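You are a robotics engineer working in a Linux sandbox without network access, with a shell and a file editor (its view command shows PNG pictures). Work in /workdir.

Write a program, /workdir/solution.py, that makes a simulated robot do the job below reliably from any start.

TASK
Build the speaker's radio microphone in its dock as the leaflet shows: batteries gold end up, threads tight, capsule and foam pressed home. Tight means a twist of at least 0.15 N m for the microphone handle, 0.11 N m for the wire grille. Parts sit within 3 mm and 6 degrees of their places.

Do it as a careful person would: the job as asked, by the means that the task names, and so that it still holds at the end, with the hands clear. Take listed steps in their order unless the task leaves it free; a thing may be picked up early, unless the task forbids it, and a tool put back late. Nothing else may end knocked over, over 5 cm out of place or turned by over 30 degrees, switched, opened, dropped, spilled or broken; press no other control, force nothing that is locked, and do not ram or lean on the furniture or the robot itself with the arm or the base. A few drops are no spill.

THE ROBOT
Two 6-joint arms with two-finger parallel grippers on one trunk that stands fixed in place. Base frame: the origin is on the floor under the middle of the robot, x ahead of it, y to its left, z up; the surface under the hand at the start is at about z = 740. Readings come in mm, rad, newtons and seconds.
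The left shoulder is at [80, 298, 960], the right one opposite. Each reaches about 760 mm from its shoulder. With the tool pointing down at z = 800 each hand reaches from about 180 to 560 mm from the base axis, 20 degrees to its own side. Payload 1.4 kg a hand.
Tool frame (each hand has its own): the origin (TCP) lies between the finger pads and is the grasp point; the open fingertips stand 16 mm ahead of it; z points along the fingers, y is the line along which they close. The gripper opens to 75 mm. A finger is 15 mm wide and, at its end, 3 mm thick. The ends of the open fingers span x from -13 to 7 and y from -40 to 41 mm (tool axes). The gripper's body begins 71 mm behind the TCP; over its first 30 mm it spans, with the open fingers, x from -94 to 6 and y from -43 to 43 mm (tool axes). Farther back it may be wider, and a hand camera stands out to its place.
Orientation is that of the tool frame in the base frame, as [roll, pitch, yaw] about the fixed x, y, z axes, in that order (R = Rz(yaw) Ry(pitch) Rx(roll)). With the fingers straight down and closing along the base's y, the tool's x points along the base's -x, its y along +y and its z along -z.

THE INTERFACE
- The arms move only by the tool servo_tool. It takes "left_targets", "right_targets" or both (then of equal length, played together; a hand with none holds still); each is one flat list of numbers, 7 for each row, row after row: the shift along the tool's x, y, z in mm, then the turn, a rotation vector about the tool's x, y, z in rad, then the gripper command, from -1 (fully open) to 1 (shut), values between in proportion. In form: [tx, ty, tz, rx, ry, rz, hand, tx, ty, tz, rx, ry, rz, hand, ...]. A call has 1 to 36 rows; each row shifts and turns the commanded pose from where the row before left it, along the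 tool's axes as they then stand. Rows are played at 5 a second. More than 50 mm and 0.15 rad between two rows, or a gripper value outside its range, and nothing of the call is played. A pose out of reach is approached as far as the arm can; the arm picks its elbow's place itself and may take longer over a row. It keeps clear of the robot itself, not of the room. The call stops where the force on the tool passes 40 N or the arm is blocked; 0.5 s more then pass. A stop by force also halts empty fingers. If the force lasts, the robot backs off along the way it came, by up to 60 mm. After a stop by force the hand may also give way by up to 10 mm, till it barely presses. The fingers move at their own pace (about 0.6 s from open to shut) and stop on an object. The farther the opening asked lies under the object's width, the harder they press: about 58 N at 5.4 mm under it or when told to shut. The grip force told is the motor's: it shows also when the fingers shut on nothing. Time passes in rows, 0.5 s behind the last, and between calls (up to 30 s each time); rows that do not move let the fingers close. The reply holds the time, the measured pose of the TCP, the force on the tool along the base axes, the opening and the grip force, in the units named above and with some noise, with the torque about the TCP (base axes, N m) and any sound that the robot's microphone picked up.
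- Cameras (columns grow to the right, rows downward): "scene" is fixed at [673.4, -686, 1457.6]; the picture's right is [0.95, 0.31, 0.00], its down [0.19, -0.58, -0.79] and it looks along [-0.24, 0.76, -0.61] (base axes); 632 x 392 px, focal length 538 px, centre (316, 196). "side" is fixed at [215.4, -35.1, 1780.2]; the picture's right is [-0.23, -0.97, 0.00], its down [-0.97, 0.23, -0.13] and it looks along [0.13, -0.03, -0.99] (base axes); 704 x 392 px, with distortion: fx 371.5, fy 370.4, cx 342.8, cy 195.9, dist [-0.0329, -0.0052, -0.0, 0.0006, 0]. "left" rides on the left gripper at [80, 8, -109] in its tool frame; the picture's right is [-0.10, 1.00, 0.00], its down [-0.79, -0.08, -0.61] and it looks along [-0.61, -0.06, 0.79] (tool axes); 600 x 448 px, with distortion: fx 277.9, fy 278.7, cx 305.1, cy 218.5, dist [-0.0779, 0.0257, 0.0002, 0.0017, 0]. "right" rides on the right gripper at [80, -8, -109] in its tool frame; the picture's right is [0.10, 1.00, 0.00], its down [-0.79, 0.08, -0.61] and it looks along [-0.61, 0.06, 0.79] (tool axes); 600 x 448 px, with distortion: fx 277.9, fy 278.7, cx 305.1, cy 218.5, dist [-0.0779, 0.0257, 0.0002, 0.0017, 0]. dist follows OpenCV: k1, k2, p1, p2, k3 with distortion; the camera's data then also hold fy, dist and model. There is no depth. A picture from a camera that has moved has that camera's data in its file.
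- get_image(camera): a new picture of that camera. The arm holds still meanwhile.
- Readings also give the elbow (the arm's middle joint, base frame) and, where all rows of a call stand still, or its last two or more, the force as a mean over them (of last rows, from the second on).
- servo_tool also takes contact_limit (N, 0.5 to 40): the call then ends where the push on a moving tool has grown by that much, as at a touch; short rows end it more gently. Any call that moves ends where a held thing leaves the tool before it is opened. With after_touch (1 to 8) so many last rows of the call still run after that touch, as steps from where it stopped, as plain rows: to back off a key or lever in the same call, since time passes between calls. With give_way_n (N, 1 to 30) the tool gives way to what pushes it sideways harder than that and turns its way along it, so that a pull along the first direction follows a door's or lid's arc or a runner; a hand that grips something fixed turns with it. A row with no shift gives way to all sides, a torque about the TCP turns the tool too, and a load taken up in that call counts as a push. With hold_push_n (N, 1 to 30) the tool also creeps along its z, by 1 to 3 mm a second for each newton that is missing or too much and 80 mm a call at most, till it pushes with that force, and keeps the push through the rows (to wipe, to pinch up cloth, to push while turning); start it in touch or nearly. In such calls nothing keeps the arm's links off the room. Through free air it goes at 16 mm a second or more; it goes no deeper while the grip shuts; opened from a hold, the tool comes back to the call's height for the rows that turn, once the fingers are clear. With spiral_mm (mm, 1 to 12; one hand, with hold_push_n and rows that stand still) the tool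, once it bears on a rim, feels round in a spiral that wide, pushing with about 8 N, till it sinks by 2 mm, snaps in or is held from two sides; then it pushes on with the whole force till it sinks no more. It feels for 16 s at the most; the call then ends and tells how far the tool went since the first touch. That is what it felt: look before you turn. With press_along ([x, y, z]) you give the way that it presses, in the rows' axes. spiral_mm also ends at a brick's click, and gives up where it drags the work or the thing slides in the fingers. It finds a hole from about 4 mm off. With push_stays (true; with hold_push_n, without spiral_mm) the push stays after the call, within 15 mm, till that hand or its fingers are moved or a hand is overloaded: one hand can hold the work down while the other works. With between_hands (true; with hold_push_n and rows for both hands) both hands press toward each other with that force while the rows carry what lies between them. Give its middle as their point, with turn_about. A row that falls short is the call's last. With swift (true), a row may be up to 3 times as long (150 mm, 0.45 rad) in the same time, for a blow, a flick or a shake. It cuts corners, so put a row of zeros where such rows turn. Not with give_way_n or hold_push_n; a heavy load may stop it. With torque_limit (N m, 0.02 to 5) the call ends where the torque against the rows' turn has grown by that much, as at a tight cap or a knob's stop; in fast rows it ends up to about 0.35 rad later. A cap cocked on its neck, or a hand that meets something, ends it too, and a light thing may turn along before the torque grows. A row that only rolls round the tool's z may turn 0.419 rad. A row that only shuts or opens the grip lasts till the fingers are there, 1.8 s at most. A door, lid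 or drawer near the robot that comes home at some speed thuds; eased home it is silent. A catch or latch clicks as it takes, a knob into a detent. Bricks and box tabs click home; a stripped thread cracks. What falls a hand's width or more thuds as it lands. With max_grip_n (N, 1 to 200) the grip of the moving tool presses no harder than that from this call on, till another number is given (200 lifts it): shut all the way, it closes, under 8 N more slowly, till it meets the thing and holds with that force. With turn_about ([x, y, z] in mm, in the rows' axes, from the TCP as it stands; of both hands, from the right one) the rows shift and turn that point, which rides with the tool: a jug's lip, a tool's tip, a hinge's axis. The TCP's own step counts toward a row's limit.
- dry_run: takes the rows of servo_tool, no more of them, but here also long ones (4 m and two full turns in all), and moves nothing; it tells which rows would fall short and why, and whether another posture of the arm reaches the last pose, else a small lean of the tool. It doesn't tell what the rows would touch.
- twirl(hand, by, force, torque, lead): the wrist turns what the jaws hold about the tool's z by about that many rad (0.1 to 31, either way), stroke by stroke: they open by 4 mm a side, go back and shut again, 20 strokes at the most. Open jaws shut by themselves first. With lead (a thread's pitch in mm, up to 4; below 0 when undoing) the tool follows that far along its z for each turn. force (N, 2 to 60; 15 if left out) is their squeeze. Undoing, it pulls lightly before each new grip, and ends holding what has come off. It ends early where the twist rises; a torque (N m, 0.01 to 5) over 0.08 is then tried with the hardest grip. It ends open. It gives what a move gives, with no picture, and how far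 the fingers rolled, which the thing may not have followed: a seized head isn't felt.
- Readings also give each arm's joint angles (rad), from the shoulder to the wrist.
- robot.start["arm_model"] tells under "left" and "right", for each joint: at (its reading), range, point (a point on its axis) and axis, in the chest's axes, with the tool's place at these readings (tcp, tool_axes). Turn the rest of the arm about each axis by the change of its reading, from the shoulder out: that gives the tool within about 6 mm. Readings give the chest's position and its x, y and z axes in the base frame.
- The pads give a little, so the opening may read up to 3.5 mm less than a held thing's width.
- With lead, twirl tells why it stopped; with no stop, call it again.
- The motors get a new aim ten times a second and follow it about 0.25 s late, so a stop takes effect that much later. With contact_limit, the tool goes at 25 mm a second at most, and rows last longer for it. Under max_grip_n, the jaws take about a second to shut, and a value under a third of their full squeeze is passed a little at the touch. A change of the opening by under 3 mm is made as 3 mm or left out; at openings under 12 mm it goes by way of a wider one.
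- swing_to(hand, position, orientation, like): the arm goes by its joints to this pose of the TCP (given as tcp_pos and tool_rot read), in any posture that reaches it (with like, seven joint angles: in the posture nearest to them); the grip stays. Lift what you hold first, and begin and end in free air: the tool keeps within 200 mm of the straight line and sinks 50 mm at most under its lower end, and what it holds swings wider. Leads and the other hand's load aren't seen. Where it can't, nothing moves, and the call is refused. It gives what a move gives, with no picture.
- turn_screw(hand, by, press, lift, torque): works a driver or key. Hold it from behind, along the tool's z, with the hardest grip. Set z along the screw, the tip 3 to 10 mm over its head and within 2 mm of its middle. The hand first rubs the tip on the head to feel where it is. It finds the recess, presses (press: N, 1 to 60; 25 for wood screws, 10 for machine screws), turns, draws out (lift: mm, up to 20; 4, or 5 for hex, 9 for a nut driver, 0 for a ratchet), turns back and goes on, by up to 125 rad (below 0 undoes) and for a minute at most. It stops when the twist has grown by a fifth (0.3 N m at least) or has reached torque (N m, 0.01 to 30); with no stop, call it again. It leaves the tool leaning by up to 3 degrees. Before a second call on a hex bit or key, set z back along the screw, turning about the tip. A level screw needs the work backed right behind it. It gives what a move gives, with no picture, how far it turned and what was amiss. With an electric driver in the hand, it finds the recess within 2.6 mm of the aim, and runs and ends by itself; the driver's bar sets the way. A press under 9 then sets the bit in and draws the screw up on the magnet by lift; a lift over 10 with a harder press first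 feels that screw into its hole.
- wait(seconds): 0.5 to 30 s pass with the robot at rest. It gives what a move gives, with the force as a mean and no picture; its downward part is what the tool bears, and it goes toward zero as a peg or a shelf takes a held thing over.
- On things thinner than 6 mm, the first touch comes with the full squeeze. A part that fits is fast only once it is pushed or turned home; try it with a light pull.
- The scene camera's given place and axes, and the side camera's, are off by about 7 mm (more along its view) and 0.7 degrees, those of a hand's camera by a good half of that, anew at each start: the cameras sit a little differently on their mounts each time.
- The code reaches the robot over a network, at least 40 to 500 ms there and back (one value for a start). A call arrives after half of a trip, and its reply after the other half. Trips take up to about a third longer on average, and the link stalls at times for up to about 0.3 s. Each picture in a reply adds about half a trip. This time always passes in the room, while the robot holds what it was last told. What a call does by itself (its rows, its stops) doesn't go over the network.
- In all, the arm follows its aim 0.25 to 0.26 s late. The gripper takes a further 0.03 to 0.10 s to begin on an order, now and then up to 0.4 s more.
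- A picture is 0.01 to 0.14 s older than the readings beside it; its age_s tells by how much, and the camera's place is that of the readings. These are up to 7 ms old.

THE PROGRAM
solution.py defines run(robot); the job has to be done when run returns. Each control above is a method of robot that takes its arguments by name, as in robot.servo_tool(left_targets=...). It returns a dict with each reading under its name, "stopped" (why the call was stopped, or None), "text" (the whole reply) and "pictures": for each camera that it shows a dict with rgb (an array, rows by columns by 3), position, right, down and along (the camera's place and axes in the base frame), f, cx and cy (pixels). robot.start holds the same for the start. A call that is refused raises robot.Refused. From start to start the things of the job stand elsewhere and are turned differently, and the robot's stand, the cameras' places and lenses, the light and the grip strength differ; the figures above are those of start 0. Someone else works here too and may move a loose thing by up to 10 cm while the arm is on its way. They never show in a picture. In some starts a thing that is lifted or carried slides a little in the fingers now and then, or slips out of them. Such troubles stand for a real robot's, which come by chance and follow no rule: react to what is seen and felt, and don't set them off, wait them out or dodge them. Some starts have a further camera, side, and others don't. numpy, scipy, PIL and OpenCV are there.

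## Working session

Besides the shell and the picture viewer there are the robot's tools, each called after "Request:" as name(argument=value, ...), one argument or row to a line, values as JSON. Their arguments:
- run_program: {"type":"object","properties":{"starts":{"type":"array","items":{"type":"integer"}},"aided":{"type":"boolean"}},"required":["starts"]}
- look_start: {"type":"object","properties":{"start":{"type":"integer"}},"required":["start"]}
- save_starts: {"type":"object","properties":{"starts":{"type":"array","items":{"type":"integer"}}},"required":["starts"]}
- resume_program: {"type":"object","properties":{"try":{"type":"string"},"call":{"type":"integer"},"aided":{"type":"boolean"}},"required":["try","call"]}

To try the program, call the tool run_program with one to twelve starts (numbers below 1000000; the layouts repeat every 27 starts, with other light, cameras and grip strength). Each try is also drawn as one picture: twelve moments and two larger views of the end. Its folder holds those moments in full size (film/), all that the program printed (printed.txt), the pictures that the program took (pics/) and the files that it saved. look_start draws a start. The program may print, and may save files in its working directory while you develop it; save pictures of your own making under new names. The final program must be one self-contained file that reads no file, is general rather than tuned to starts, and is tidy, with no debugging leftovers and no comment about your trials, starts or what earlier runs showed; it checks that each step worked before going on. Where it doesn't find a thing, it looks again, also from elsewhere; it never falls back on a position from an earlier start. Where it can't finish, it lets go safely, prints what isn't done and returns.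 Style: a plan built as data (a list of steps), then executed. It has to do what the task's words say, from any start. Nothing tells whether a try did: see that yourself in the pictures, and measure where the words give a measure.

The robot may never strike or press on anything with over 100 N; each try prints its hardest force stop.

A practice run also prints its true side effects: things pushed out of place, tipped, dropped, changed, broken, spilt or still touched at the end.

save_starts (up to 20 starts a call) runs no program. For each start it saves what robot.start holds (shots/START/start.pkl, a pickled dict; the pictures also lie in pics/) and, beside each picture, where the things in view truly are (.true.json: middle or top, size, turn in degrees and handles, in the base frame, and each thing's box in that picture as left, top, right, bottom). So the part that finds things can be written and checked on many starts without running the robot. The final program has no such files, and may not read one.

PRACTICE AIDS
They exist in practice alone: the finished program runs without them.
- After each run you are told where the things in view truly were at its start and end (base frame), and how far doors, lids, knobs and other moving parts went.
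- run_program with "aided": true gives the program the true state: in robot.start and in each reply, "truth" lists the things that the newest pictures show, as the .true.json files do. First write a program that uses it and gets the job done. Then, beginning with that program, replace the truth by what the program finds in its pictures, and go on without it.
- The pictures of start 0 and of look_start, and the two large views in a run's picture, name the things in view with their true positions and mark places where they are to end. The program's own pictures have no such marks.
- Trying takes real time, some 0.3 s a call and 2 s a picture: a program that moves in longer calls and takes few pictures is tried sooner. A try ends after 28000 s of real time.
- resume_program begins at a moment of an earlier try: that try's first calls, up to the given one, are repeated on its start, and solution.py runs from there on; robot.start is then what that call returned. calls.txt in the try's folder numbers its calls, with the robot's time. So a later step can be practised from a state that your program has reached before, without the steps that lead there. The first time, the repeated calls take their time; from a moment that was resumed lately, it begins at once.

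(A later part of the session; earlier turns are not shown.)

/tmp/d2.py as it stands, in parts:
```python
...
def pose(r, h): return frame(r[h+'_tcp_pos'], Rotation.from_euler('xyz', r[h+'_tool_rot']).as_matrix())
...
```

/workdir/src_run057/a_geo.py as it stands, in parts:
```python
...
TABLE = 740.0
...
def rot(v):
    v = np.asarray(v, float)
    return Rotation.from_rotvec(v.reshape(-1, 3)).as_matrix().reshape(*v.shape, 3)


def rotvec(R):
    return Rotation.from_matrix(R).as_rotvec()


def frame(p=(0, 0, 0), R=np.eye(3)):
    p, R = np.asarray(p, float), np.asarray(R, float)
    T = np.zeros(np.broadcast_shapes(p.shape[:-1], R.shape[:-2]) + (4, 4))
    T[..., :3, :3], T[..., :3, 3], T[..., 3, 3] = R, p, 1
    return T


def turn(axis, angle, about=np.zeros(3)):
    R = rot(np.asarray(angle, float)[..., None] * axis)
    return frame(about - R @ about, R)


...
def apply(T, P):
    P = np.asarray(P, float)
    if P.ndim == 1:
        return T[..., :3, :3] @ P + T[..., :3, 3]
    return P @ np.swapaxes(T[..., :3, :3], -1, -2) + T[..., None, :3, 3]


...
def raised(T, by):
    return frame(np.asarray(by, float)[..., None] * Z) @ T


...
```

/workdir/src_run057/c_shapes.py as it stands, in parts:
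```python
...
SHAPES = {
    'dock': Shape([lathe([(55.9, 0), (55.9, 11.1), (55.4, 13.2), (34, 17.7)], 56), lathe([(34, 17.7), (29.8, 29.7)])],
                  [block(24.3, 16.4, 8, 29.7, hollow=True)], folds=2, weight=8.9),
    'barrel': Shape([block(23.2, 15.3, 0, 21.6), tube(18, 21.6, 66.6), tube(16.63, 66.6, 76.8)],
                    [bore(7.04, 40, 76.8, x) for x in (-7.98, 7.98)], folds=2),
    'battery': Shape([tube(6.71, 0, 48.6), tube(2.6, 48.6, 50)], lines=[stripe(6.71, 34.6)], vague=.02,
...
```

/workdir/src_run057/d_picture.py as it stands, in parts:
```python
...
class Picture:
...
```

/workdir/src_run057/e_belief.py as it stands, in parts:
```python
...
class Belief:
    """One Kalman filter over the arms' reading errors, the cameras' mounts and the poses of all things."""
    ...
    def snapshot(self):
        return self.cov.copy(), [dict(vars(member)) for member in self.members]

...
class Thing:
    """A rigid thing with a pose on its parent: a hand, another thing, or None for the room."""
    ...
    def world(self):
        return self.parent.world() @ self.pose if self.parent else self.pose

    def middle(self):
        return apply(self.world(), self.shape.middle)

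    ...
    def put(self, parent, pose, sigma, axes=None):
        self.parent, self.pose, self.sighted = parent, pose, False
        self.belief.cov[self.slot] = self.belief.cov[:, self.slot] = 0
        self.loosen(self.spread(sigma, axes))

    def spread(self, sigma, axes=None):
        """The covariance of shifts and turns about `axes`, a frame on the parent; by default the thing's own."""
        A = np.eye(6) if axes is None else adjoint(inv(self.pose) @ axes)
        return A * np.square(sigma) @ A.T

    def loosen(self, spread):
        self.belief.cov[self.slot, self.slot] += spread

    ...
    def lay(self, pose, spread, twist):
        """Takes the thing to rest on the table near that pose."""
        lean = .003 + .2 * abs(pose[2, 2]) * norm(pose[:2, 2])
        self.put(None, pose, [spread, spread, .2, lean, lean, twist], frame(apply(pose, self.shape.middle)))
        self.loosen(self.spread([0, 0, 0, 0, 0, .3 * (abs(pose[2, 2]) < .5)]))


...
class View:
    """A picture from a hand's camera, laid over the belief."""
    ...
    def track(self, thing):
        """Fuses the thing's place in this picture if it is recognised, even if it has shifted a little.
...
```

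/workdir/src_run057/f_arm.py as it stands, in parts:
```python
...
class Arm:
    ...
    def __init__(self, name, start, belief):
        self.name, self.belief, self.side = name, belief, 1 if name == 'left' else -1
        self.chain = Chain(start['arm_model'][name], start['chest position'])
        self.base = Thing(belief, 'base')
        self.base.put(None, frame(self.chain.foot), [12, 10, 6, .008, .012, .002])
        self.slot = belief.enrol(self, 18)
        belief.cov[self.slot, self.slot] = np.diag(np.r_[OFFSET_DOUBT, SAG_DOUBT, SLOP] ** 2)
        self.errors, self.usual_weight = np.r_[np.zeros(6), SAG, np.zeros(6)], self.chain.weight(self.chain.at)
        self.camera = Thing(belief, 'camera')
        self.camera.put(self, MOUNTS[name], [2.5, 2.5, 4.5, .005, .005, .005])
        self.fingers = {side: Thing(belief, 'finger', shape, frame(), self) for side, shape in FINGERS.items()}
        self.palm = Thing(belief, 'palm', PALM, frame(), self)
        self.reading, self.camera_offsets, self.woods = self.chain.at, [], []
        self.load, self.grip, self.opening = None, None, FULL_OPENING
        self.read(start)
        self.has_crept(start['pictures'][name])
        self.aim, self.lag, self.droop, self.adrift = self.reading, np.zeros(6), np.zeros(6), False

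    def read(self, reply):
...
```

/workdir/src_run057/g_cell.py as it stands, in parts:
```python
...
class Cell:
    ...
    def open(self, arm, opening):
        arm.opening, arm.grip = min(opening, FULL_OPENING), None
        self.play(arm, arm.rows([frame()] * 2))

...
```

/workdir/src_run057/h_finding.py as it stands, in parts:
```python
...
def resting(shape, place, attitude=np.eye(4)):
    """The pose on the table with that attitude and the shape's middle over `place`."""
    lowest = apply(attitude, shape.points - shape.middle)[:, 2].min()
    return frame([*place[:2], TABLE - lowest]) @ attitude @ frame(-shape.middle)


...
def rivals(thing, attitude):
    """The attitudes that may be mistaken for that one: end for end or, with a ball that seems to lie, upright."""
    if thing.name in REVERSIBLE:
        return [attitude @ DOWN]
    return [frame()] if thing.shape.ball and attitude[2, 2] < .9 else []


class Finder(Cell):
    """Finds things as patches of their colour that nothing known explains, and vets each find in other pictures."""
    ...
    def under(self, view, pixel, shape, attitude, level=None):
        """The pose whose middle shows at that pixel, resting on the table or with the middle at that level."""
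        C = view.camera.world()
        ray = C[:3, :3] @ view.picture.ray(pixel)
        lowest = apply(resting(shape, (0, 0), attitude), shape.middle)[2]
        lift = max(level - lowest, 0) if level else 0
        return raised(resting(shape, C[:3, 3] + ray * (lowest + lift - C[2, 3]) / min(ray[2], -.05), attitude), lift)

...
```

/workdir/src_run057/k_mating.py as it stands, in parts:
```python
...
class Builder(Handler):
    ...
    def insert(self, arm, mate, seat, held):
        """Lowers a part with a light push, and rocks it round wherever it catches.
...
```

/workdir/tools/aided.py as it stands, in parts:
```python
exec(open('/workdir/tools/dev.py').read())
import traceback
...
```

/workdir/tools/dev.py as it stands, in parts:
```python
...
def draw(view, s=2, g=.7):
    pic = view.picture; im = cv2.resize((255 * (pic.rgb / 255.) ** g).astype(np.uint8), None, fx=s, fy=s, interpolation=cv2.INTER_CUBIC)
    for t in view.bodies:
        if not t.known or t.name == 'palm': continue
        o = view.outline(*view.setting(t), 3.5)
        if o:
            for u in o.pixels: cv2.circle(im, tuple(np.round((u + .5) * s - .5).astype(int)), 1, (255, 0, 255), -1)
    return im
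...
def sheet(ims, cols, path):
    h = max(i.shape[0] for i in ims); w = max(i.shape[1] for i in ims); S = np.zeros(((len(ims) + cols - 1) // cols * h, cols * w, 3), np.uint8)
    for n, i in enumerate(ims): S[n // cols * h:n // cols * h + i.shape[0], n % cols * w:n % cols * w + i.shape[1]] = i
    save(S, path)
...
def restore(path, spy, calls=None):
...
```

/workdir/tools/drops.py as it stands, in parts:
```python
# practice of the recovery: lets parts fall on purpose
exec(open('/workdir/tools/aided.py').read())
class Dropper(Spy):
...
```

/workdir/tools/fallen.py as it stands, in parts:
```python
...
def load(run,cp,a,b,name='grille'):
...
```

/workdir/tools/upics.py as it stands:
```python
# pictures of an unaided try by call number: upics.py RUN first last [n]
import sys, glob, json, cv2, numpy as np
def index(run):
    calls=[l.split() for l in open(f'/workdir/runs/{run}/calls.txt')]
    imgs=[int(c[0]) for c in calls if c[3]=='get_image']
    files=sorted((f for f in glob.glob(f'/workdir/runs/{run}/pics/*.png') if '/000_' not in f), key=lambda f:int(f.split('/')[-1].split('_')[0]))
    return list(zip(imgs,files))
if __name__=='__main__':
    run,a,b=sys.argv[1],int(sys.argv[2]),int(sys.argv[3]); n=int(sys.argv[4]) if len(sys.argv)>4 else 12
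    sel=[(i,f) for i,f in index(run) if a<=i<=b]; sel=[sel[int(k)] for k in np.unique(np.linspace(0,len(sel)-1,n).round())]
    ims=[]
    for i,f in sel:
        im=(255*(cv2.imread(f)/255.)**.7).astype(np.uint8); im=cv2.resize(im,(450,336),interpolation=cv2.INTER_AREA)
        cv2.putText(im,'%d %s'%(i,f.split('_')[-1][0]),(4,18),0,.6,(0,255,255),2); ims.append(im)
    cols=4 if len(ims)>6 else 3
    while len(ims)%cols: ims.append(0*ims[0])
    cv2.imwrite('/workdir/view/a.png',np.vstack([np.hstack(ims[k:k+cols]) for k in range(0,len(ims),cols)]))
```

View /workdir/view/a.png

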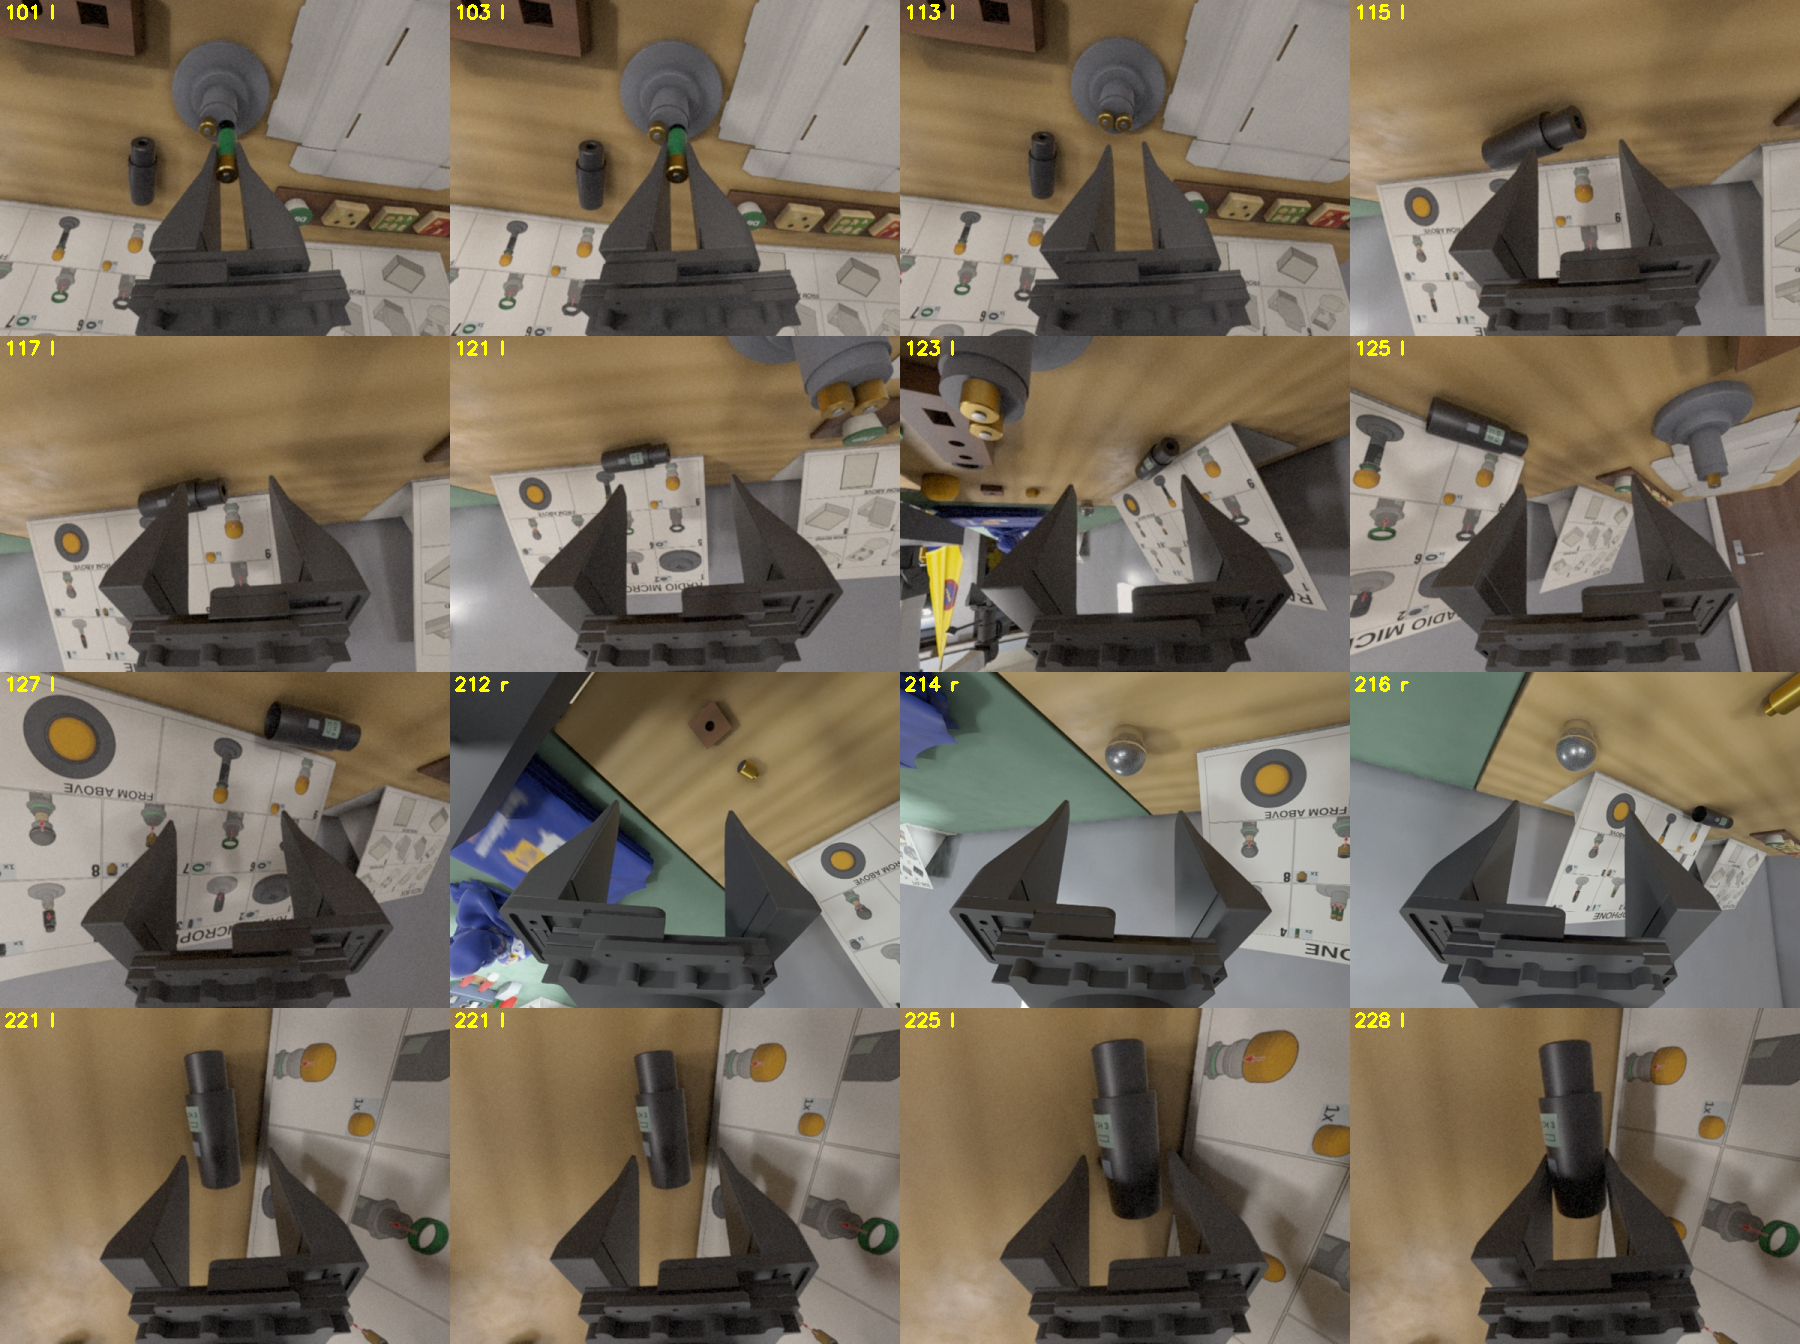

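```bash
cd /workdir; cat src/e_belief.py; grep -n "handle" -A6 src/c_shapes.py
```

```text
# ---------------------------------------------------------------- what is where

class Belief:
    """One Kalman filter over the arms' reading errors, the cameras' mounts and the poses of all things."""

    def __init__(self):
        self.cov, self.members = np.zeros((0, 0)), []

    def enrol(self, member, count):
        self.cov = np.pad(self.cov, (0, count))
        self.members.append(member)
        return slice(len(self.cov) - count, len(self.cov))

    def snapshot(self):
        return self.cov.copy(), [dict(vars(member)) for member in self.members]

    def restore(self, snapshot):
        self.cov = snapshot[0].copy()
        for member, fields in zip(self.members, snapshot[1]):
            vars(member).update(fields)

    def relation(self, thing, other):
        """How a change of the state steps the thing, in its own axes, against the other."""
        J = thing.jacobian() - (other.jacobian() if other else 0)
        return adjoint(inv(thing.world())) @ J

    def doubt(self, thing, other):
        H = self.relation(thing, other)
        return H @ self.cov @ H.T

    def fuse(self, H, information, pull):
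        PH = self.cov @ H.T
        gain = PH @ np.linalg.inv(np.eye(len(H)) + information @ H @ PH)
        self.cov = self.cov - gain @ information @ PH.T
        self.cov = (self.cov + self.cov.T) / 2
        for member in self.members:
            member.correct(gain @ pull)


class Thing:
    """A rigid thing with a pose on its parent: a hand, another thing, or None for the room."""

    def __init__(self, belief, name, shape=None, pose=None, parent=None):
        self.belief, self.name, self.shape, self.pose, self.parent = belief, name, shape, pose, parent
        self.slot = belief.enrol(self, 6)
        self.seat, self.turned, self.snapped, self.done, self.sighted = None, 0., False, False, False
        self.stops, self.failed_grasps, self.false_leads = [], [], []

    @property
    def stacked(self):
        return isinstance(self.parent, Thing)

    @property
    def held(self):
        return self.parent is not None and not self.stacked

    @property
    def known(self):
        return self.pose is not None and (not self.stacked or self.parent.known)

    def world(self):
        return self.parent.world() @ self.pose if self.parent else self.pose

    def middle(self):
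        return apply(self.world(), self.shape.middle)

    def jacobian(self):
        J = self.parent.jacobian() if self.parent else np.zeros((6, len(self.belief.cov)))
        J[:, self.slot] += adjoint(self.world())
        return J

    def correct(self, change):
        if self.pose is not None:
            self.pose = self.pose @ step(change[self.slot])

    def put(self, parent, pose, sigma, axes=None):
        self.parent, self.pose, self.sighted = parent, pose, False
        self.belief.cov[self.slot] = self.belief.cov[:, self.slot] = 0
        self.loosen(self.spread(sigma, axes))

    def spread(self, sigma, axes=None):
        """The covariance of shifts and turns about `axes`, a frame on the parent; by default the thing's own."""
        A = np.eye(6) if axes is None else adjoint(inv(self.pose) @ axes)
        return A * np.square(sigma) @ A.T

    def loosen(self, spread):
        self.belief.cov[self.slot, self.slot] += spread

    def play(self):
        """How the thing may have shifted unnoticed: pushed over the table, or slid in the fingers."""
        if self.parent is None:
            return self.spread([3, 3, 0, 0, 0, .06], frame(self.middle()))
        if self.stacked:
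            return self.spread([.7, .7, .5, .005, .005, .1])
        up = self.parent.world()[2]
        return (self.spread(np.r_[1.5, 0, 1.5, np.multiply([.01, .08, .02], not self.shape.ball)], frame())
                + self.spread([0, 0, 2.5, 0, 0, 0], turn(Y, np.arctan2(up[0], up[2]))))

    def lay(self, pose, spread, twist):
        """Takes the thing to rest on the table near that pose."""
        lean = .003 + .2 * abs(pose[2, 2]) * norm(pose[:2, 2])
        self.put(None, pose, [spread, spread, .2, lean, lean, twist], frame(apply(pose, self.shape.middle)))
        self.loosen(self.spread([0, 0, 0, 0, 0, .3 * (abs(pose[2, 2]) < .5)]))


Outline = namedtuple('Outline', 'points pixels normals flow contour share')
Fit = namedtuple('Fit', 'step information pull score share count')


class View:
    """A picture from a hand's camera, laid over the belief."""

    def __init__(self, picture, camera, bodies):
        self.picture, self.camera, self.bodies, self.belief = picture, camera, bodies, camera.belief
        self.reading, self.seen = camera.parent.reading, {}

    def placed(self, thing):
        return inv(self.camera.world()) @ thing.world()

    def blockers(self, shape, M, own=None):
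        """The other bodies that may stand in the line of sight to a shape."""
        to_camera, middle, found = inv(self.camera.world()), apply(M, shape.middle), []
        for body in self.bodies:
            if body is not own and body.known:
                B = to_camera @ body.world()
                c = apply(B, body.shape.middle)
                t = np.clip(c @ middle / (middle @ middle), 0, 1)
                if norm(c - t * middle) < body.shape.size + t * shape.size + 10:
                    found.append((body.shape, inv(B)))
        return found

    def setting(self, thing):
        M = self.placed(thing)
        return thing.shape, M, self.blockers(thing.shape, M, thing)

    def hidden(self, P, blockers):
        out = np.zeros(len(P), bool)
        for shape, M in blockers:
            out |= shape.hides(M[:3, 3], apply(M, P), 1.)
        return out

    def outline(self, shape, M, blockers, spacing=2.5):
        pic, middle = self.picture, apply(M, shape.middle)
        if middle[2] < 50 or not pic.inside(pic.pixel(middle), -shape.size * pic.focal[0] / middle[2]):
            return None
        P, D, contour = shape.outline(inv(M)[:3, 3], spacing * middle[2] / pic.focal[0])
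        if shape in FINGERS.values():
            keep = contour & (P[:, 2] > -38) & ((np.abs(D[:, 2]) > .1) | (P[:, 2] > 0))
            P, D, contour = P[keep], D[keep], contour[keep]
        uv = pic.pixel(apply(M, P))
        keep = pic.inside(uv) & ~self.hidden(apply(M, P), blockers)
        if keep.sum() < 8:
            return None
        P, D, uv = P[keep], D[keep], uv[keep]
        normals = unit(pic.pixel(apply(M, P + .1 * D)) - uv)[:, ::-1] * [-1, 1]
        flow = (pic.flow(M, P) * normals[:, :, None]).sum(1)
        flow[:, 5] *= shape.folds > 0
        return Outline(P, uv, normals, flow, contour[keep], keep.mean())

    def search(self, pixels, normals, doubt):
        """The likeliest shift of an outline whose place in the picture has that covariance."""
        reach = int(min(3.5 * np.sqrt(np.linalg.eigvalsh(doubt)[1]) + 2, 60))
        shifts = np.stack(np.meshgrid(*[np.arange(-reach, reach + 1)] * 2), -1)
        distance = (shifts @ np.linalg.inv(doubt + np.eye(2)) * shifts).sum(-1)
        score = self.picture.match(pixels, normals, reach) * (1 - np.minimum(distance, 100) / 100)
        return shifts.reshape(-1, 2)[score.argmax()].astype(float), score.max()

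    def align(self, things):
        """Turns a camera that is still poorly known till all outlines fit at once."""
        things = [t for t in things if t.known and self.outline(*self.setting(t), 8)]
        if len(things) < 2:
            return
        anchor = min(things, key=lambda t: np.trace(self.belief.doubt(t, self.camera)[3:5, 3:5]))
        M = self.placed(anchor)
        G = self.picture.flow(M, anchor.shape.middle[None])[0]
        doubt = G @ self.belief.doubt(anchor, self.camera) @ G.T
        if np.trace(doubt) < 2 * 4 ** 2:
            return
        best, best_score, settings = None, 0, [self.setting(t) for t in things]
        for roll in np.radians(np.arange(-8, 8.1, 2)):
            C = turn(Z, roll)
            for wide in (doubt, 9 * np.eye(2)):
                lines = [o for o in (self.outline(shape, C @ M, blockers, 7) for shape, M, blockers in settings) if o]
                if not lines:
                    break
                pixels = np.vstack([o.pixels for o in lines])
                shift, score = self.search(pixels, np.vstack([o.normals for o in lines]), wide)
                a, b = unit(self.picture.ray(pixels.mean(0) + np.array([0 * shift, shift])))
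                C = frame(R=rot(np.cross(a, b))) @ C
            if lines and score > best_score:
                best, best_score = C, score
        if best_score > .2:
            goals = [self.picture.pixel(apply(best @ self.placed(t), t.shape.middle)) for t in things]
            for thing, goal in zip(things, goals):
                self.pin(thing, goal, 6)

    def pin(self, thing, pixel, sigma):
        """Fuses where in the picture the middle of a thing is."""
        M, middle = self.placed(thing), thing.shape.middle
        H = self.picture.flow(M, middle[None])[0] @ self.belief.relation(thing, self.camera)
        self.belief.fuse(H, np.eye(2) / sigma ** 2, (pixel - self.picture.pixel(apply(M, middle))) / sigma ** 2)

    def colouring(self, shape, M, blockers, pixels):
        """The share of a shape's picture, within those outline pixels, that has the right colour."""
        uv = np.stack(np.meshgrid(*np.linspace(pixels.min(0), pixels.max(0), 18).T), -1).reshape(-1, 2)
        rays, depth, eye = self.picture.ray(uv), apply(M, shape.middle)[2], inv(M)[:3, 3]
        P = apply(inv(M), rays * (depth + 3 * shape.size))
        wanted = shape.colour(eye, P, (self.camera.world() @ M)[2, :3])
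        shown = shape.hides(eye, P, -.8) & ~self.hidden(rays * (depth - shape.size / 2), blockers) & (wanted != OTHER)
        return (LIKENESS[wanted, self.picture.class_at(uv)][shown].sum() + 2) / (shown.sum() + 3)

    def fit(self, thing, play=0.):
        """Fits the thing's edges to the picture, from where the belief has it."""
        doubt = self.belief.doubt(thing, self.camera) + play
        return self.fit_shape(*self.setting(thing), doubt, by_colour=not thing.held)

    def fit_shape(self, shape, M, blockers, S, by_colour=True):
        """Fits a shape that stands at M before the camera, give or take the covariance S."""
        line = self.outline(shape, M, blockers)
        if line is None:
            return None
        G = self.picture.flow(M, line.points.mean(0)[None])[0]
        doubt, d = G @ S @ G.T, np.zeros(6)
        if np.trace(doubt) > 2:
            d = S @ G.T @ np.linalg.solve(doubt + .1 * np.eye(2), self.search(line.pixels, line.normals, doubt)[0])
        unsure = np.sqrt((line.flow @ S * line.flow).sum(1).max())
        for reach in (5, 4, 3, 3, 2, 2)[0 if unsure > 2 else 3:]:
            line = self.outline(shape, M @ step(d), blockers)
            if line is None:
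                return None
            offset, strength = self.picture.find_edges(line.pixels, line.normals, reach)
            goal = offset + line.flow @ d
            for _ in range(3):
                miss = goal - line.flow @ d
                weight = 4 * strength ** 2 / (strength ** 2 + 25) / (1 + (miss / (.2 * reach)) ** 2)
                information, pull = line.flow.T * weight @ line.flow, line.flow.T @ (weight * goal)
                d = S @ np.linalg.solve(np.eye(6) + information @ S, pull)
        hits = (np.abs(goal - line.flow @ d) < .8) * strength ** 2 / (strength ** 2 + 16)
        colour = self.colouring(shape, M @ step(d), blockers, line.pixels) if by_colour else 1
        score = np.average(hits, weights=1. + 2 * line.contour) * min(colour / .65, 1)
        return Fit(d, information, pull, score, line.share, len(hits))

    def adopt(self, thing, fit):
        """Fuses a fit, allowing for the errors that all edges of a thing share."""
        M = self.placed(thing)
        middle = apply(M, thing.shape.middle)
        mm = .12 * norm(middle) / self.picture.focal[0]
        angle = mm / min(thing.shape.size, 1.5 * thing.shape.radius)
        sight = M[:3, :3].T @ unit(middle)
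        shared = np.diag([mm] * 3 + [angle] * 3) ** 2
        shared[:3, :3] += np.outer(sight, sight) * ((1.5 * angle + thing.shape.vague) * norm(middle)) ** 2
        A = adjoint(frame(thing.shape.middle))
        soften = np.linalg.inv(np.eye(6) + fit.information @ A @ shared @ A.T)
        self.belief.fuse(self.belief.relation(thing, self.camera), soften @ fit.information, soften @ fit.pull)

    def track(self, thing):
        """Fuses the thing's place in this picture if it is recognised, even if it has shifted a little.

        A load looks the same in every picture, so it is news only the first time and when it has slid.
        """
        fit, news = self.fit(thing), not (thing.held and thing.sighted)
        if fit and fit.score < .75:
            shifted = self.fit(thing, thing.play())
            if shifted and shifted.score > max(fit.score + .12, .5):
                thing.loosen(thing.play())
                fit, news = shifted, True
        if news and fit and fit.score > .45 and fit.count > 20:
            self.adopt(thing, fit)
            thing.sighted = True
        self.seen[thing] = fit

    def shows(self, thing, share=.5):
        """Tells whether enough of the thing lay in sight to judge it by."""
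        fit = self.seen.get(thing)
        return bool(fit) and fit.count > 20 and fit.share > share
160:    'handle': Shape([lathe([(18.45, 0), (19.05, 78.1)]), tube(15.05, 78.1, 104.6)],
161-                    [bore(5.9, 95, 104.6), bore(17.2, 0, 40)], vague=.01, weight=1.2),
162-    'six-sided ring': Shape([lathe([(25.43, 0), (25.43, 8.1)], 6)], [bore(15.87, 0, 8.1)], folds=6, vague=.03),
163-    'channel ring': Shape([tube(19.87, 0, 7.7)], [bore(16.02, 0, 7.7)], vague=.01, paint=[(0, GREEN)]),
164-    'capsule': Shape([tube(5.83, 0, 8.2), rounded(11.24, 8.2, 30, .8), rounded(9.2, 30, 32.3, 1.2)], vague=.02,
165-                     paint=[(0, YELLOW), (28.5, OTHER), (30.05, BLACK)]),
166-    'grille': Shape([lathe(dome(23.7, 28.6, 23.3), 32)], lines=[stripe(23.8, 26.7), sole(18), sole(15.6)], vague=.04,
```

```bash
cd /workdir; cat > tools/upic.py <<'E'
# a View on a picture of an unaided try, the camera placed as its data tell
exec(open('/workdir/tools/dev.py').read())
import json; sys.path.insert(0,'/workdir/tools'); import upics
def uview(run, call, woods=None):
    f=dict(upics.index(run))[call]; d=json.load(open(f[:-4]+'.json')); d['rgb']=cv2.imread(f)[...,::-1].copy()
    b=Belief(); holder=Thing(b,'x',None,frame()); holder.reading=np.zeros(6)
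    cam=Thing(b,'camera'); cam.put(holder, frame(d['position'],rot(rotvec(np.transpose([d['right'],d['down'],d['along']])))),[3,3,3,.02,.02,.02])
    return View(Picture(d,woods or []),cam,[]), b
E
cat > /tmp/t1.py <<'E'
exec(open('/workdir/tools/upic.py').read())
ims=[]
for call,px in ((221,(283,150)),(225,(310,160))):
    v,b=uview('056_start1003',call)
    t=Thing(b,'handle',SHAPES['handle']); v.bodies=[t]; F=Finder.__new__(Finder)
    C=v.camera.world(); ax=C[:3,:3]@[-.1,-1,0]; yaw=np.arctan2(ax[1],ax[0])
    for flip in (0,np.pi):
        snap=b.snapshot()
        t.lay(F.under(v,np.array(px,float),t.shape,turn(Z,yaw+flip)@turn(Y,np.pi/2)),8,.2); t.loosen(t.spread([0,0,4,0.03,0.03,0],frame(t.middle())))
        for _ in range(2): v.track(t)
        print(call,flip,t.middle(),v.seen[t].score,v.seen[t].count,v.seen[t].share)
        ims.append(draw(v)[:600,300:900])
        if flip:
            att=rivals(t,frame(R=t.pose[:3,:3]))[0]; perch = apply(t.pose, t.shape.points)[:, 2].min() - TABLE
            t.lay(raised(resting(t.shape, t.middle(), att), perch), 6, .15); v.track(t); print('  rival',t.middle(),perch,v.seen[t].score); ims.append(draw(v)[:600,300:900])
        b.restore(snap)
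sheet(ims,3,'view/a.png')
E
rm -f view/a.png; python3 /tmp/t1.py; cat src/d_picture.py
```

```text
221 0 [565.4 205.8 759. ] 0.4251714943852646 216 1.0
221 3.141592653589793 [565.4 205.8 759. ] 0.42532216889906654 197 1.0
  rival [565.4 205.8 759. ] 1.1368683772161603e-13 0.4053683425962825
225 0 [569.5 209.2 759. ] 0.37088492163329745 262 1.0
225 3.141592653589793 [569.5 209.2 759. ] 0.30808655140655383 245 1.0
  rival [569.5 209.2 759. ] 0.0 0.3496057578289331
# ---------------------------------------------------------------- pictures

OPPONENT = np.array([[.4, .4, .4], [.85, -.85, 0], [.5, .5, -1]], np.float32)
WOOD_HUE = np.array([.22, .46])
LIKENESS = np.eye(7)
LIKENESS[[GREEN, GREY, YELLOW, YELLOW, BROWN], [OTHER, OTHER, OTHER, WOOD, WOOD]] = .8, .5, .5, .45, .3
LIKENESS[BLACK, [OTHER, GREY, WOOD, BROWN]] = 1, 1, .6, .6


def classify(rgb, woods):
    """Each pixel's colour class, judged by log(red / green) and log(green / blue) against those of the table.

    `woods` collects the table's hue in this camera's pictures, and stands in where a picture does not show the table.
    """
    light = np.log(cv2.GaussianBlur(rgb.astype(np.float32), (0, 0), .8) + 8)
    hue, wood = light[..., :2] - light[..., 1:], WOOD_HUE
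    for radius in (.25, .15, .1):
        near = hue[norm((hue - wood) * [1.5, 1]) < radius]
        wood = np.median(near, 0) if len(near) > 12000 else wood
    woods.append(wood)
    if len(woods) > 4 and norm(wood - np.median(woods, 0)) > .1:
        wood = np.median(woods, 0)
    a, b = np.moveaxis(hue - wood, -1, 0)
    return np.select([(a < -.42) & (b > -.1), (b > .3) & (a > -.3), (b < -.27) & (b > -.8) & (np.abs(a + .2) < .17),
                      (a - .3 * b > .11) & (b > -.35), (a - .3 * b > -.1) & (b > -.22)],
                     [GREEN, YELLOW, GREY, BROWN, WOOD], OTHER).astype(np.uint8)


class Picture:
    def __init__(self, data, woods):
        self.rgb = data['rgb']
        self.focal = np.array([data['f'], data.get('fy', data['f'])])
        self.centre = np.array([data['cx'], data['cy']]) - .5
        self.lens = np.array(data.get('dist', np.zeros(5)), float)
        self.size = np.array(self.rgb.shape[1::-1])
        self.tones = cv2.GaussianBlur(self.rgb.astype(np.float32) @ OPPONENT.T, (0, 0), .7)
        self.gain = np.sqrt(130 / (self.tones[..., 0] + 10))
        self.classes, self.slants = classify(self.rgb, woods), None

    def pixel(self, P):
        depth = np.maximum(P[..., 2], 1.)
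        x, y = P[..., 0] / depth, P[..., 1] / depth
        k1, k2, p1, p2, k3 = self.lens
        r = np.minimum(x * x + y * y, 3.)
        d = 1 + r * (k1 + r * (k2 + r * k3))
        return self.centre + self.focal * np.stack([x * d + 2 * p1 * x * y + p2 * (r + 2 * x * x),
                                                    y * d + 2 * p2 * x * y + p1 * (r + 2 * y * y)], -1)

    def ray(self, uv):
        P = np.concatenate([(uv - self.centre) / self.focal, np.ones_like(uv[..., :1])], -1)
        for _ in range(6):
            P[..., :2] += (uv - self.pixel(P)) / self.focal
        return P

    def inside(self, uv, rim=3):
        return ((uv > rim) & (uv < self.size - 1 - rim)).all(-1)

    def flow(self, M, P):
        """How the pixels of a thing's points move with a small step of that thing: points by 2 by 6."""
        Q = apply(M, P)
        G = (self.pixel(Q[:, None] + .05 * M[:3, :3].T) - self.pixel(Q)[:, None]).transpose(0, 2, 1) / .05
        return np.concatenate([G, np.cross(P[:, None], G)], 2)

    @staticmethod
    def sample(image, uv):
        uv = uv.astype(np.float32)
        return cv2.remap(image, uv[..., 0], uv[..., 1], cv2.INTER_LINEAR, borderMode=cv2.BORDER_REPLICATE)

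    def class_at(self, uv):
        u, v = np.moveaxis(np.clip(np.round(uv), 0, self.size - 1).astype(int), -1, 0)
        return self.classes[v, u]

    def find_edges(self, uv, normals, reach):
        """Along each normal, the offset of the most telling colour step, and its strength; it counts more in shade."""
        s = np.arange(-reach - 1.5, reach + 1.51, .5)
        line = uv[:, None] + s[:, None] * normals[:, None]
        along = (normals[:, ::-1] * [1, -1])[:, None]
        profile = sum(self.sample(self.tones, line + k * along) for k in (-1, 0, 1)) / 3
        g = norm(profile[:, 2:] - profile[:, :-2])
        peak = (g[:, 1:-1] >= g[:, :-2]) & (g[:, 1:-1] > g[:, 2:])
        merit = np.sqrt(g[:, 1:-1]) * peak * np.exp(-.5 * (s[2:-2] / (.6 * reach)) ** 2)
        i, k = np.arange(len(uv)), merit.argmax(1) + 1
        a, b, c = g[i, k - 1], g[i, k], g[i, k + 1]
        offset = s[k + 1] + .25 * np.clip((a - c) / np.minimum(a - 2 * b + c, -1e-6), -1, 1)
        return offset, b * (merit.max(1) > 0) * self.sample(self.gain, line)[i, k + 1]

    def match(self, uv, normals, reach):
        """How well an outline fits the picture's edges at each shift of up to `reach` pixels."""
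        if self.slants is None:
            gx, gy = (cv2.Sobel(self.tones, -1, *order) * self.gain[..., None] / 8 for order in ((1, 0), (0, 1)))
            xx, xy, yy = (gx * gx).sum(2), (gx * gy).sum(2), (gy * gy).sum(2)
            total = xx + yy + 1e-6
            shares = [(np.cos(a) ** 2 * xx + np.sin(2 * a) * xy + np.sin(a) ** 2 * yy) / total
                      for a in np.arange(12) * np.pi / 12]
            strength = 255 * np.sqrt(total / (total + 36))
            self.slants = np.uint8([cv2.GaussianBlur(share ** 4 * strength, (0, 0), .8) + .5 for share in shares])
        slant = np.round(np.arctan2(normals[:, 1], normals[:, 0]) * 12 / np.pi).astype(int) % 12
        s = np.arange(-reach, reach + 1)
        u, v = (np.clip(np.round(uv[:, [i]]).astype(int) + s, 0, self.size[i] - 1) for i in (0, 1))
        return self.slants[slant[:, None, None], v[:, :, None], u[:, None, :]].mean(0) / 255
```

View /workdir/view/a.png

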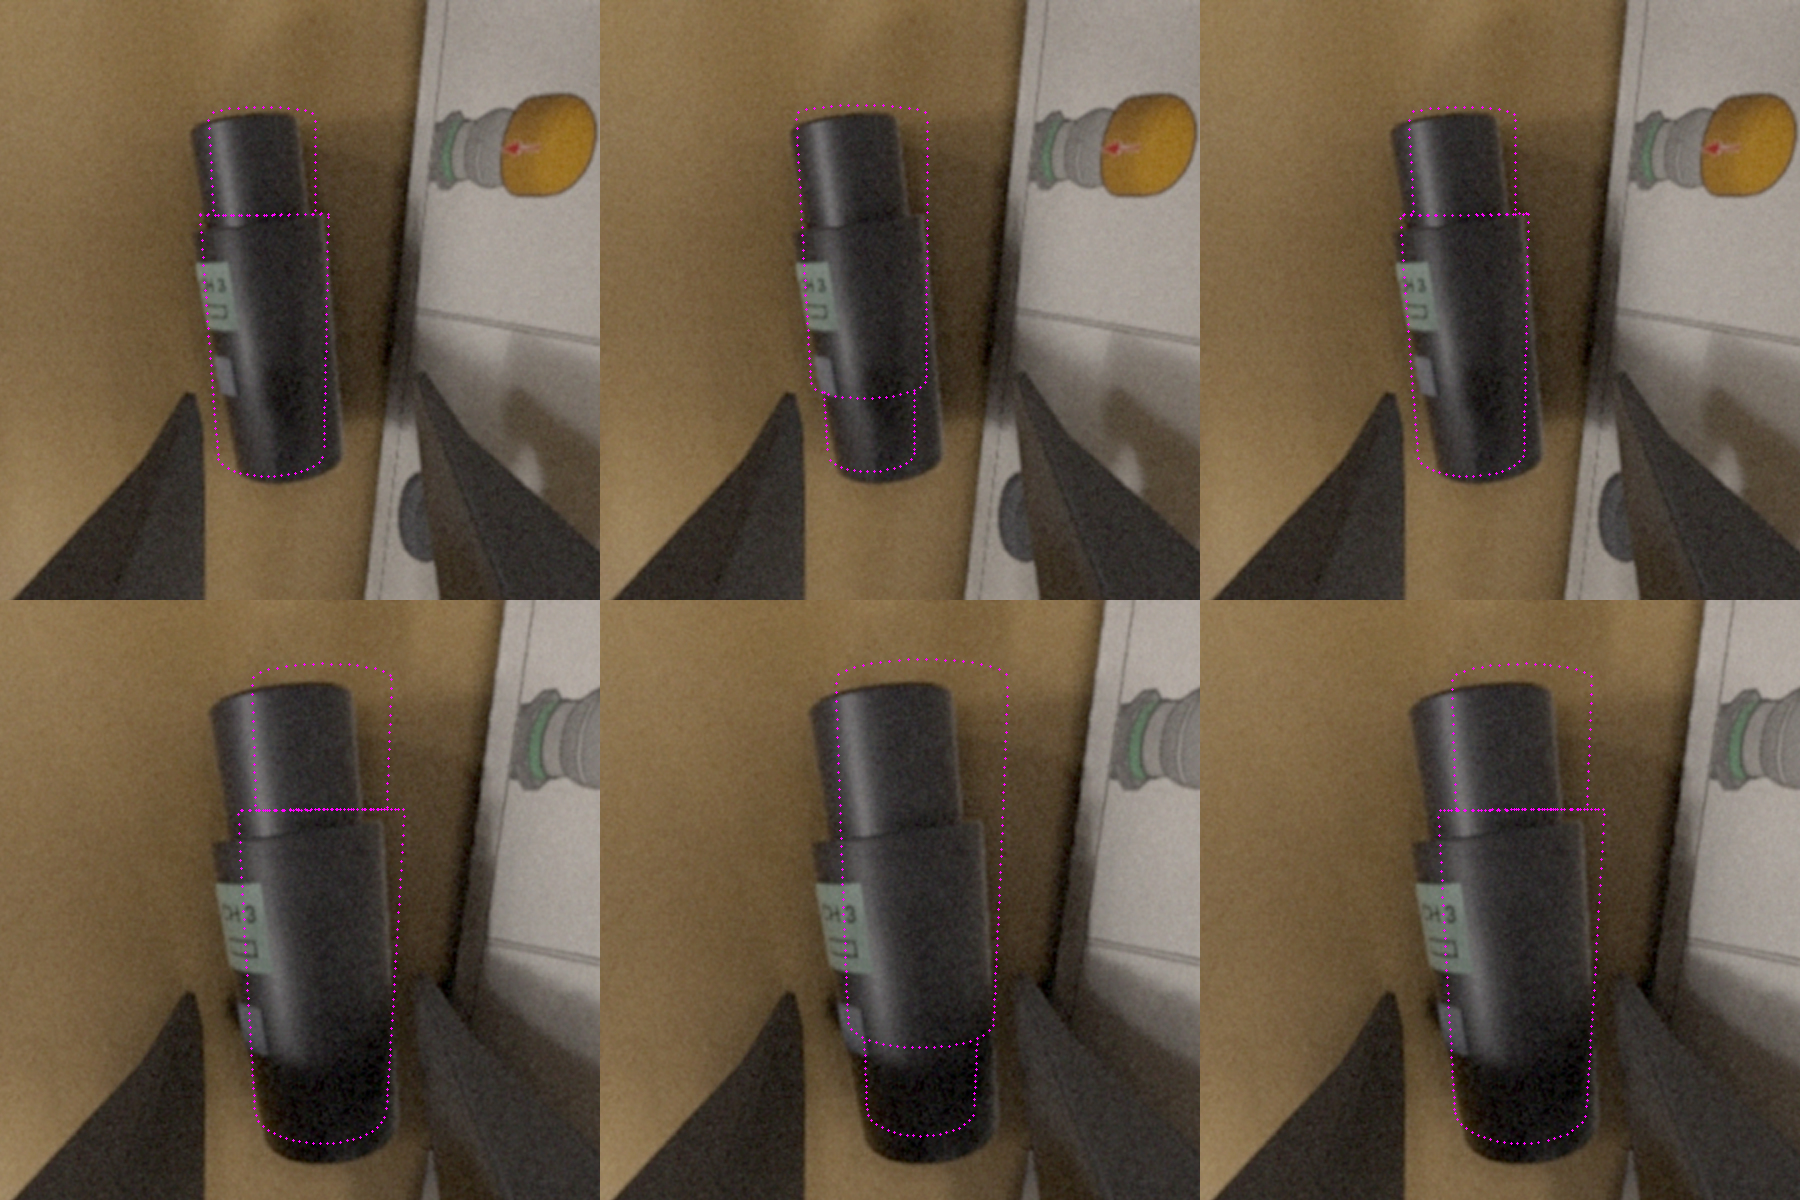

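```bash
cd /workdir; cat > /tmp/t1.py <<'E'
exec(open('/workdir/tools/upic.py').read())
for call,px in ((221,(283,150)),):
    v,b=uview('056_start1003',call)
    t=Thing(b,'handle',SHAPES['handle']); v.bodies=[t]; F=Finder.__new__(Finder)
    C=v.camera.world(); ax=C[:3,:3]@[-.1,-1,0]; yaw=np.arctan2(ax[1],ax[0])
    for flip in (0,np.pi):
      for dy in np.radians(range(-8,25,3)):
        snap=b.snapshot()
        t.lay(F.under(v,np.array(px,float),t.shape,turn(Z,yaw+flip+dy)@turn(Y,np.pi/2)),8,.2); t.loosen(t.spread([0,0,4,0.03,0.03,0],frame(t.middle())))
        for _ in range(2): v.track(t)
        a=t.pose[:3,2]; print(call,'flip' if flip else 'right','%3.0f'%np.degrees(dy),t.middle(),'%.0f %.2f'%(np.degrees(np.arctan2(a[1],a[0])),v.seen[t].score),end='')
        att=rivals(t,frame(R=t.pose[:3,:3]))[0]; perch = apply(t.pose, t.shape.points)[:, 2].min() - TABLE
        t.lay(raised(resting(t.shape, t.middle(), att), perch), 6, .15); v.track(t); print('  rival %.2f'%v.seen[t].score)
        b.restore(snap)
E
python3 /tmp/t1.py; rm -f view/a.png; python3 tools/upics.py 056_start1012 232 262 6; python3 - <<'E'
for s in (1012,1009):
    calls=[l.split() for l in open(f'/workdir/runs/056_start{s}/calls.txt')]
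    print(''.join({'servo_tool':'s','get_image':'I','swing_to':'W','wait':'w'}[c[3]]+(f'[{c[0]}]' if int(c[0])%50==0 else '') for c in calls))
E
```

```text
221 right  -8 [565.4 205.8 759. ] 84 0.30  rival 0.32
221 right  -5 [565.4 205.8 759. ] 87 0.31  rival 0.33
221 right  -2 [565.4 205.8 759. ] 90 0.35  rival 0.35
221 right   1 [567.3 204.  760.9] 95 0.48  rival 0.40
221 right   4 [565.6 203.6 761.2] 99 0.56  rival 0.45
221 right   7 [565.6 205.7 758.5] 98 0.71  rival 0.47
221 right  10 [565.2 205.1 760. ] 99 0.70  rival 0.44
221 right  13 [565.4 205.8 759. ] 105 0.40  rival 0.48
221 right  16 [565.4 205.8 759. ] 108 0.33  rival 0.35
221 right  19 [565.4 205.8 759. ] 111 0.28  rival 0.28
221 right  22 [565.4 205.8 759. ] 114 0.30  rival 0.28
221 flip  -8 [565.4 205.8 759. ] -96 0.27  rival 0.31
221 flip  -5 [565.4 205.8 759. ] -93 0.34  rival 0.33
221 flip  -2 [565.4 205.8 759. ] -90 0.34  rival 0.35
221 flip   1 [565.4 205.8 759. ] -87 0.43  rival 0.46
221 flip   4 [564.4 204.6 760.9] -84 0.46  rival 0.72
221 flip   7 [565.3 207.6 760.5] -79 0.49  rival 0.70
221 flip  10 [564.1 207.3 760.2] -78 0.48  rival 0.68
221 flip  13 [564.  207.3 760.1] -78 0.50  rival 0.69
221 flip  16 [565.4 205.8 759. ] -72 0.36  rival 0.32
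221 flip  19 [565.4 205.8 759. ] -69 0.30  rival 0.28
221 flip  22 [565.4 205.8 759. ] -66 0.30  rival 0.32
ssIsIsIsIsIsIsIssIsIsIsIsIsIsIssIsssIsssWsIsIsIsIs[50]sIssIsIsssssIIsIwIssIssIsIsssIsssssssIsIssIssIsIsI[100]ssssssIsIssIsssIsIsssIsssssIsIssssIsssIssIsIssIsss[150]ssIssssssssssssssssssssssssssssssssssssIWsIssIssIs[200]IsssIssssIsIssssIssssIssIsIssssssIsIsssIssIsssWssI[250]sIwIsIsIsssssIsIsIsIsIsIsIsIsIssIsIsIsIsIsIsIssIsI[300]sIsIsIsIsIsIsIsIsIsssIssIsIsssssIssIsssIssIsIsIsss[350]sssIssssssssIsIssIssIssIssssIsssIsssssIsssssssssss[400]ssssssssssssssssssssssssIWsIssIsssIssIsIsIsIssssss[450]sssIwIssssssssssssIs
ssIsIsIsIsIsIsIssIsIsIsIsIsIsIIssIssIssIwsssIsIsIs[50]IsIsIsIsIsIsIssIsIsIsIsIsIsIsssIsIsIssIsIsIsssIsIs[100]IssIsIsIsssIsIsIssIsIsIsssIsIsIssIsIsIsssIsIsIssIs[150]IsIs
```

```bash
cd /workdir; rm -f view/a.png; python3 tools/upics.py 056_start1012 30 58 8; sed -n 30,45p runs/056_start1012/calls.txt; grep -n "'dock'" -A4 src/c_shapes.py; ls -d src_*
```

```text
30 50.1 s get_image
31 83.3 s servo_tool
32 88.5 s servo_tool
33 88.9 s get_image
34 90.8 s servo_tool
35 92.4 s servo_tool
36 94.0 s servo_tool
37 94.3 s get_image
38 96.1 s servo_tool
39 97.4 s servo_tool
40 99.6 s servo_tool
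41 100.8 s swing_to
42 103.0 s servo_tool
43 103.4 s get_image
44 106.8 s servo_tool
45 107.4 s get_image
154:    'dock': Shape([lathe([(55.9, 0), (55.9, 11.1), (55.4, 13.2), (34, 17.7)], 56), lathe([(34, 17.7), (29.8, 29.7)])],
155-                  [block(24.3, 16.4, 8, 29.7, hollow=True)], folds=2, weight=8.9),
156-    'barrel': Shape([block(23.2, 15.3, 0, 21.6), tube(18, 21.6, 66.6), tube(16.63, 66.6, 76.8)],
157-                    [bore(7.04, 40, 76.8, x) for x in (-7.98, 7.98)], folds=2),
158-    'battery': Shape([tube(6.71, 0, 48.6), tube(2.6, 48.6, 50)], lines=[stripe(6.71, 34.6)], vague=.02,
--
173:SOCKET = Shape([], SHAPES['dock'].holes, folds=2, unseen=SHAPES['dock'].solids)
174-FINGERS = {side: finger(side) for side in (-1, 1)}
175-PALM = Shape([block(100, 86, -101, -71, -44), lathe([(30, -200), (30, -101)], 12, -44)], folds=1)
src_ctx10
src_ctx4
src_ctx5
src_ctx6
src_ctx7
src_ctx8
src_ctx9
src_run043
src_run045
src_run048
src_run049
src_run051
src_run052
src_run053
src_run055
src_run056
src_run057
```

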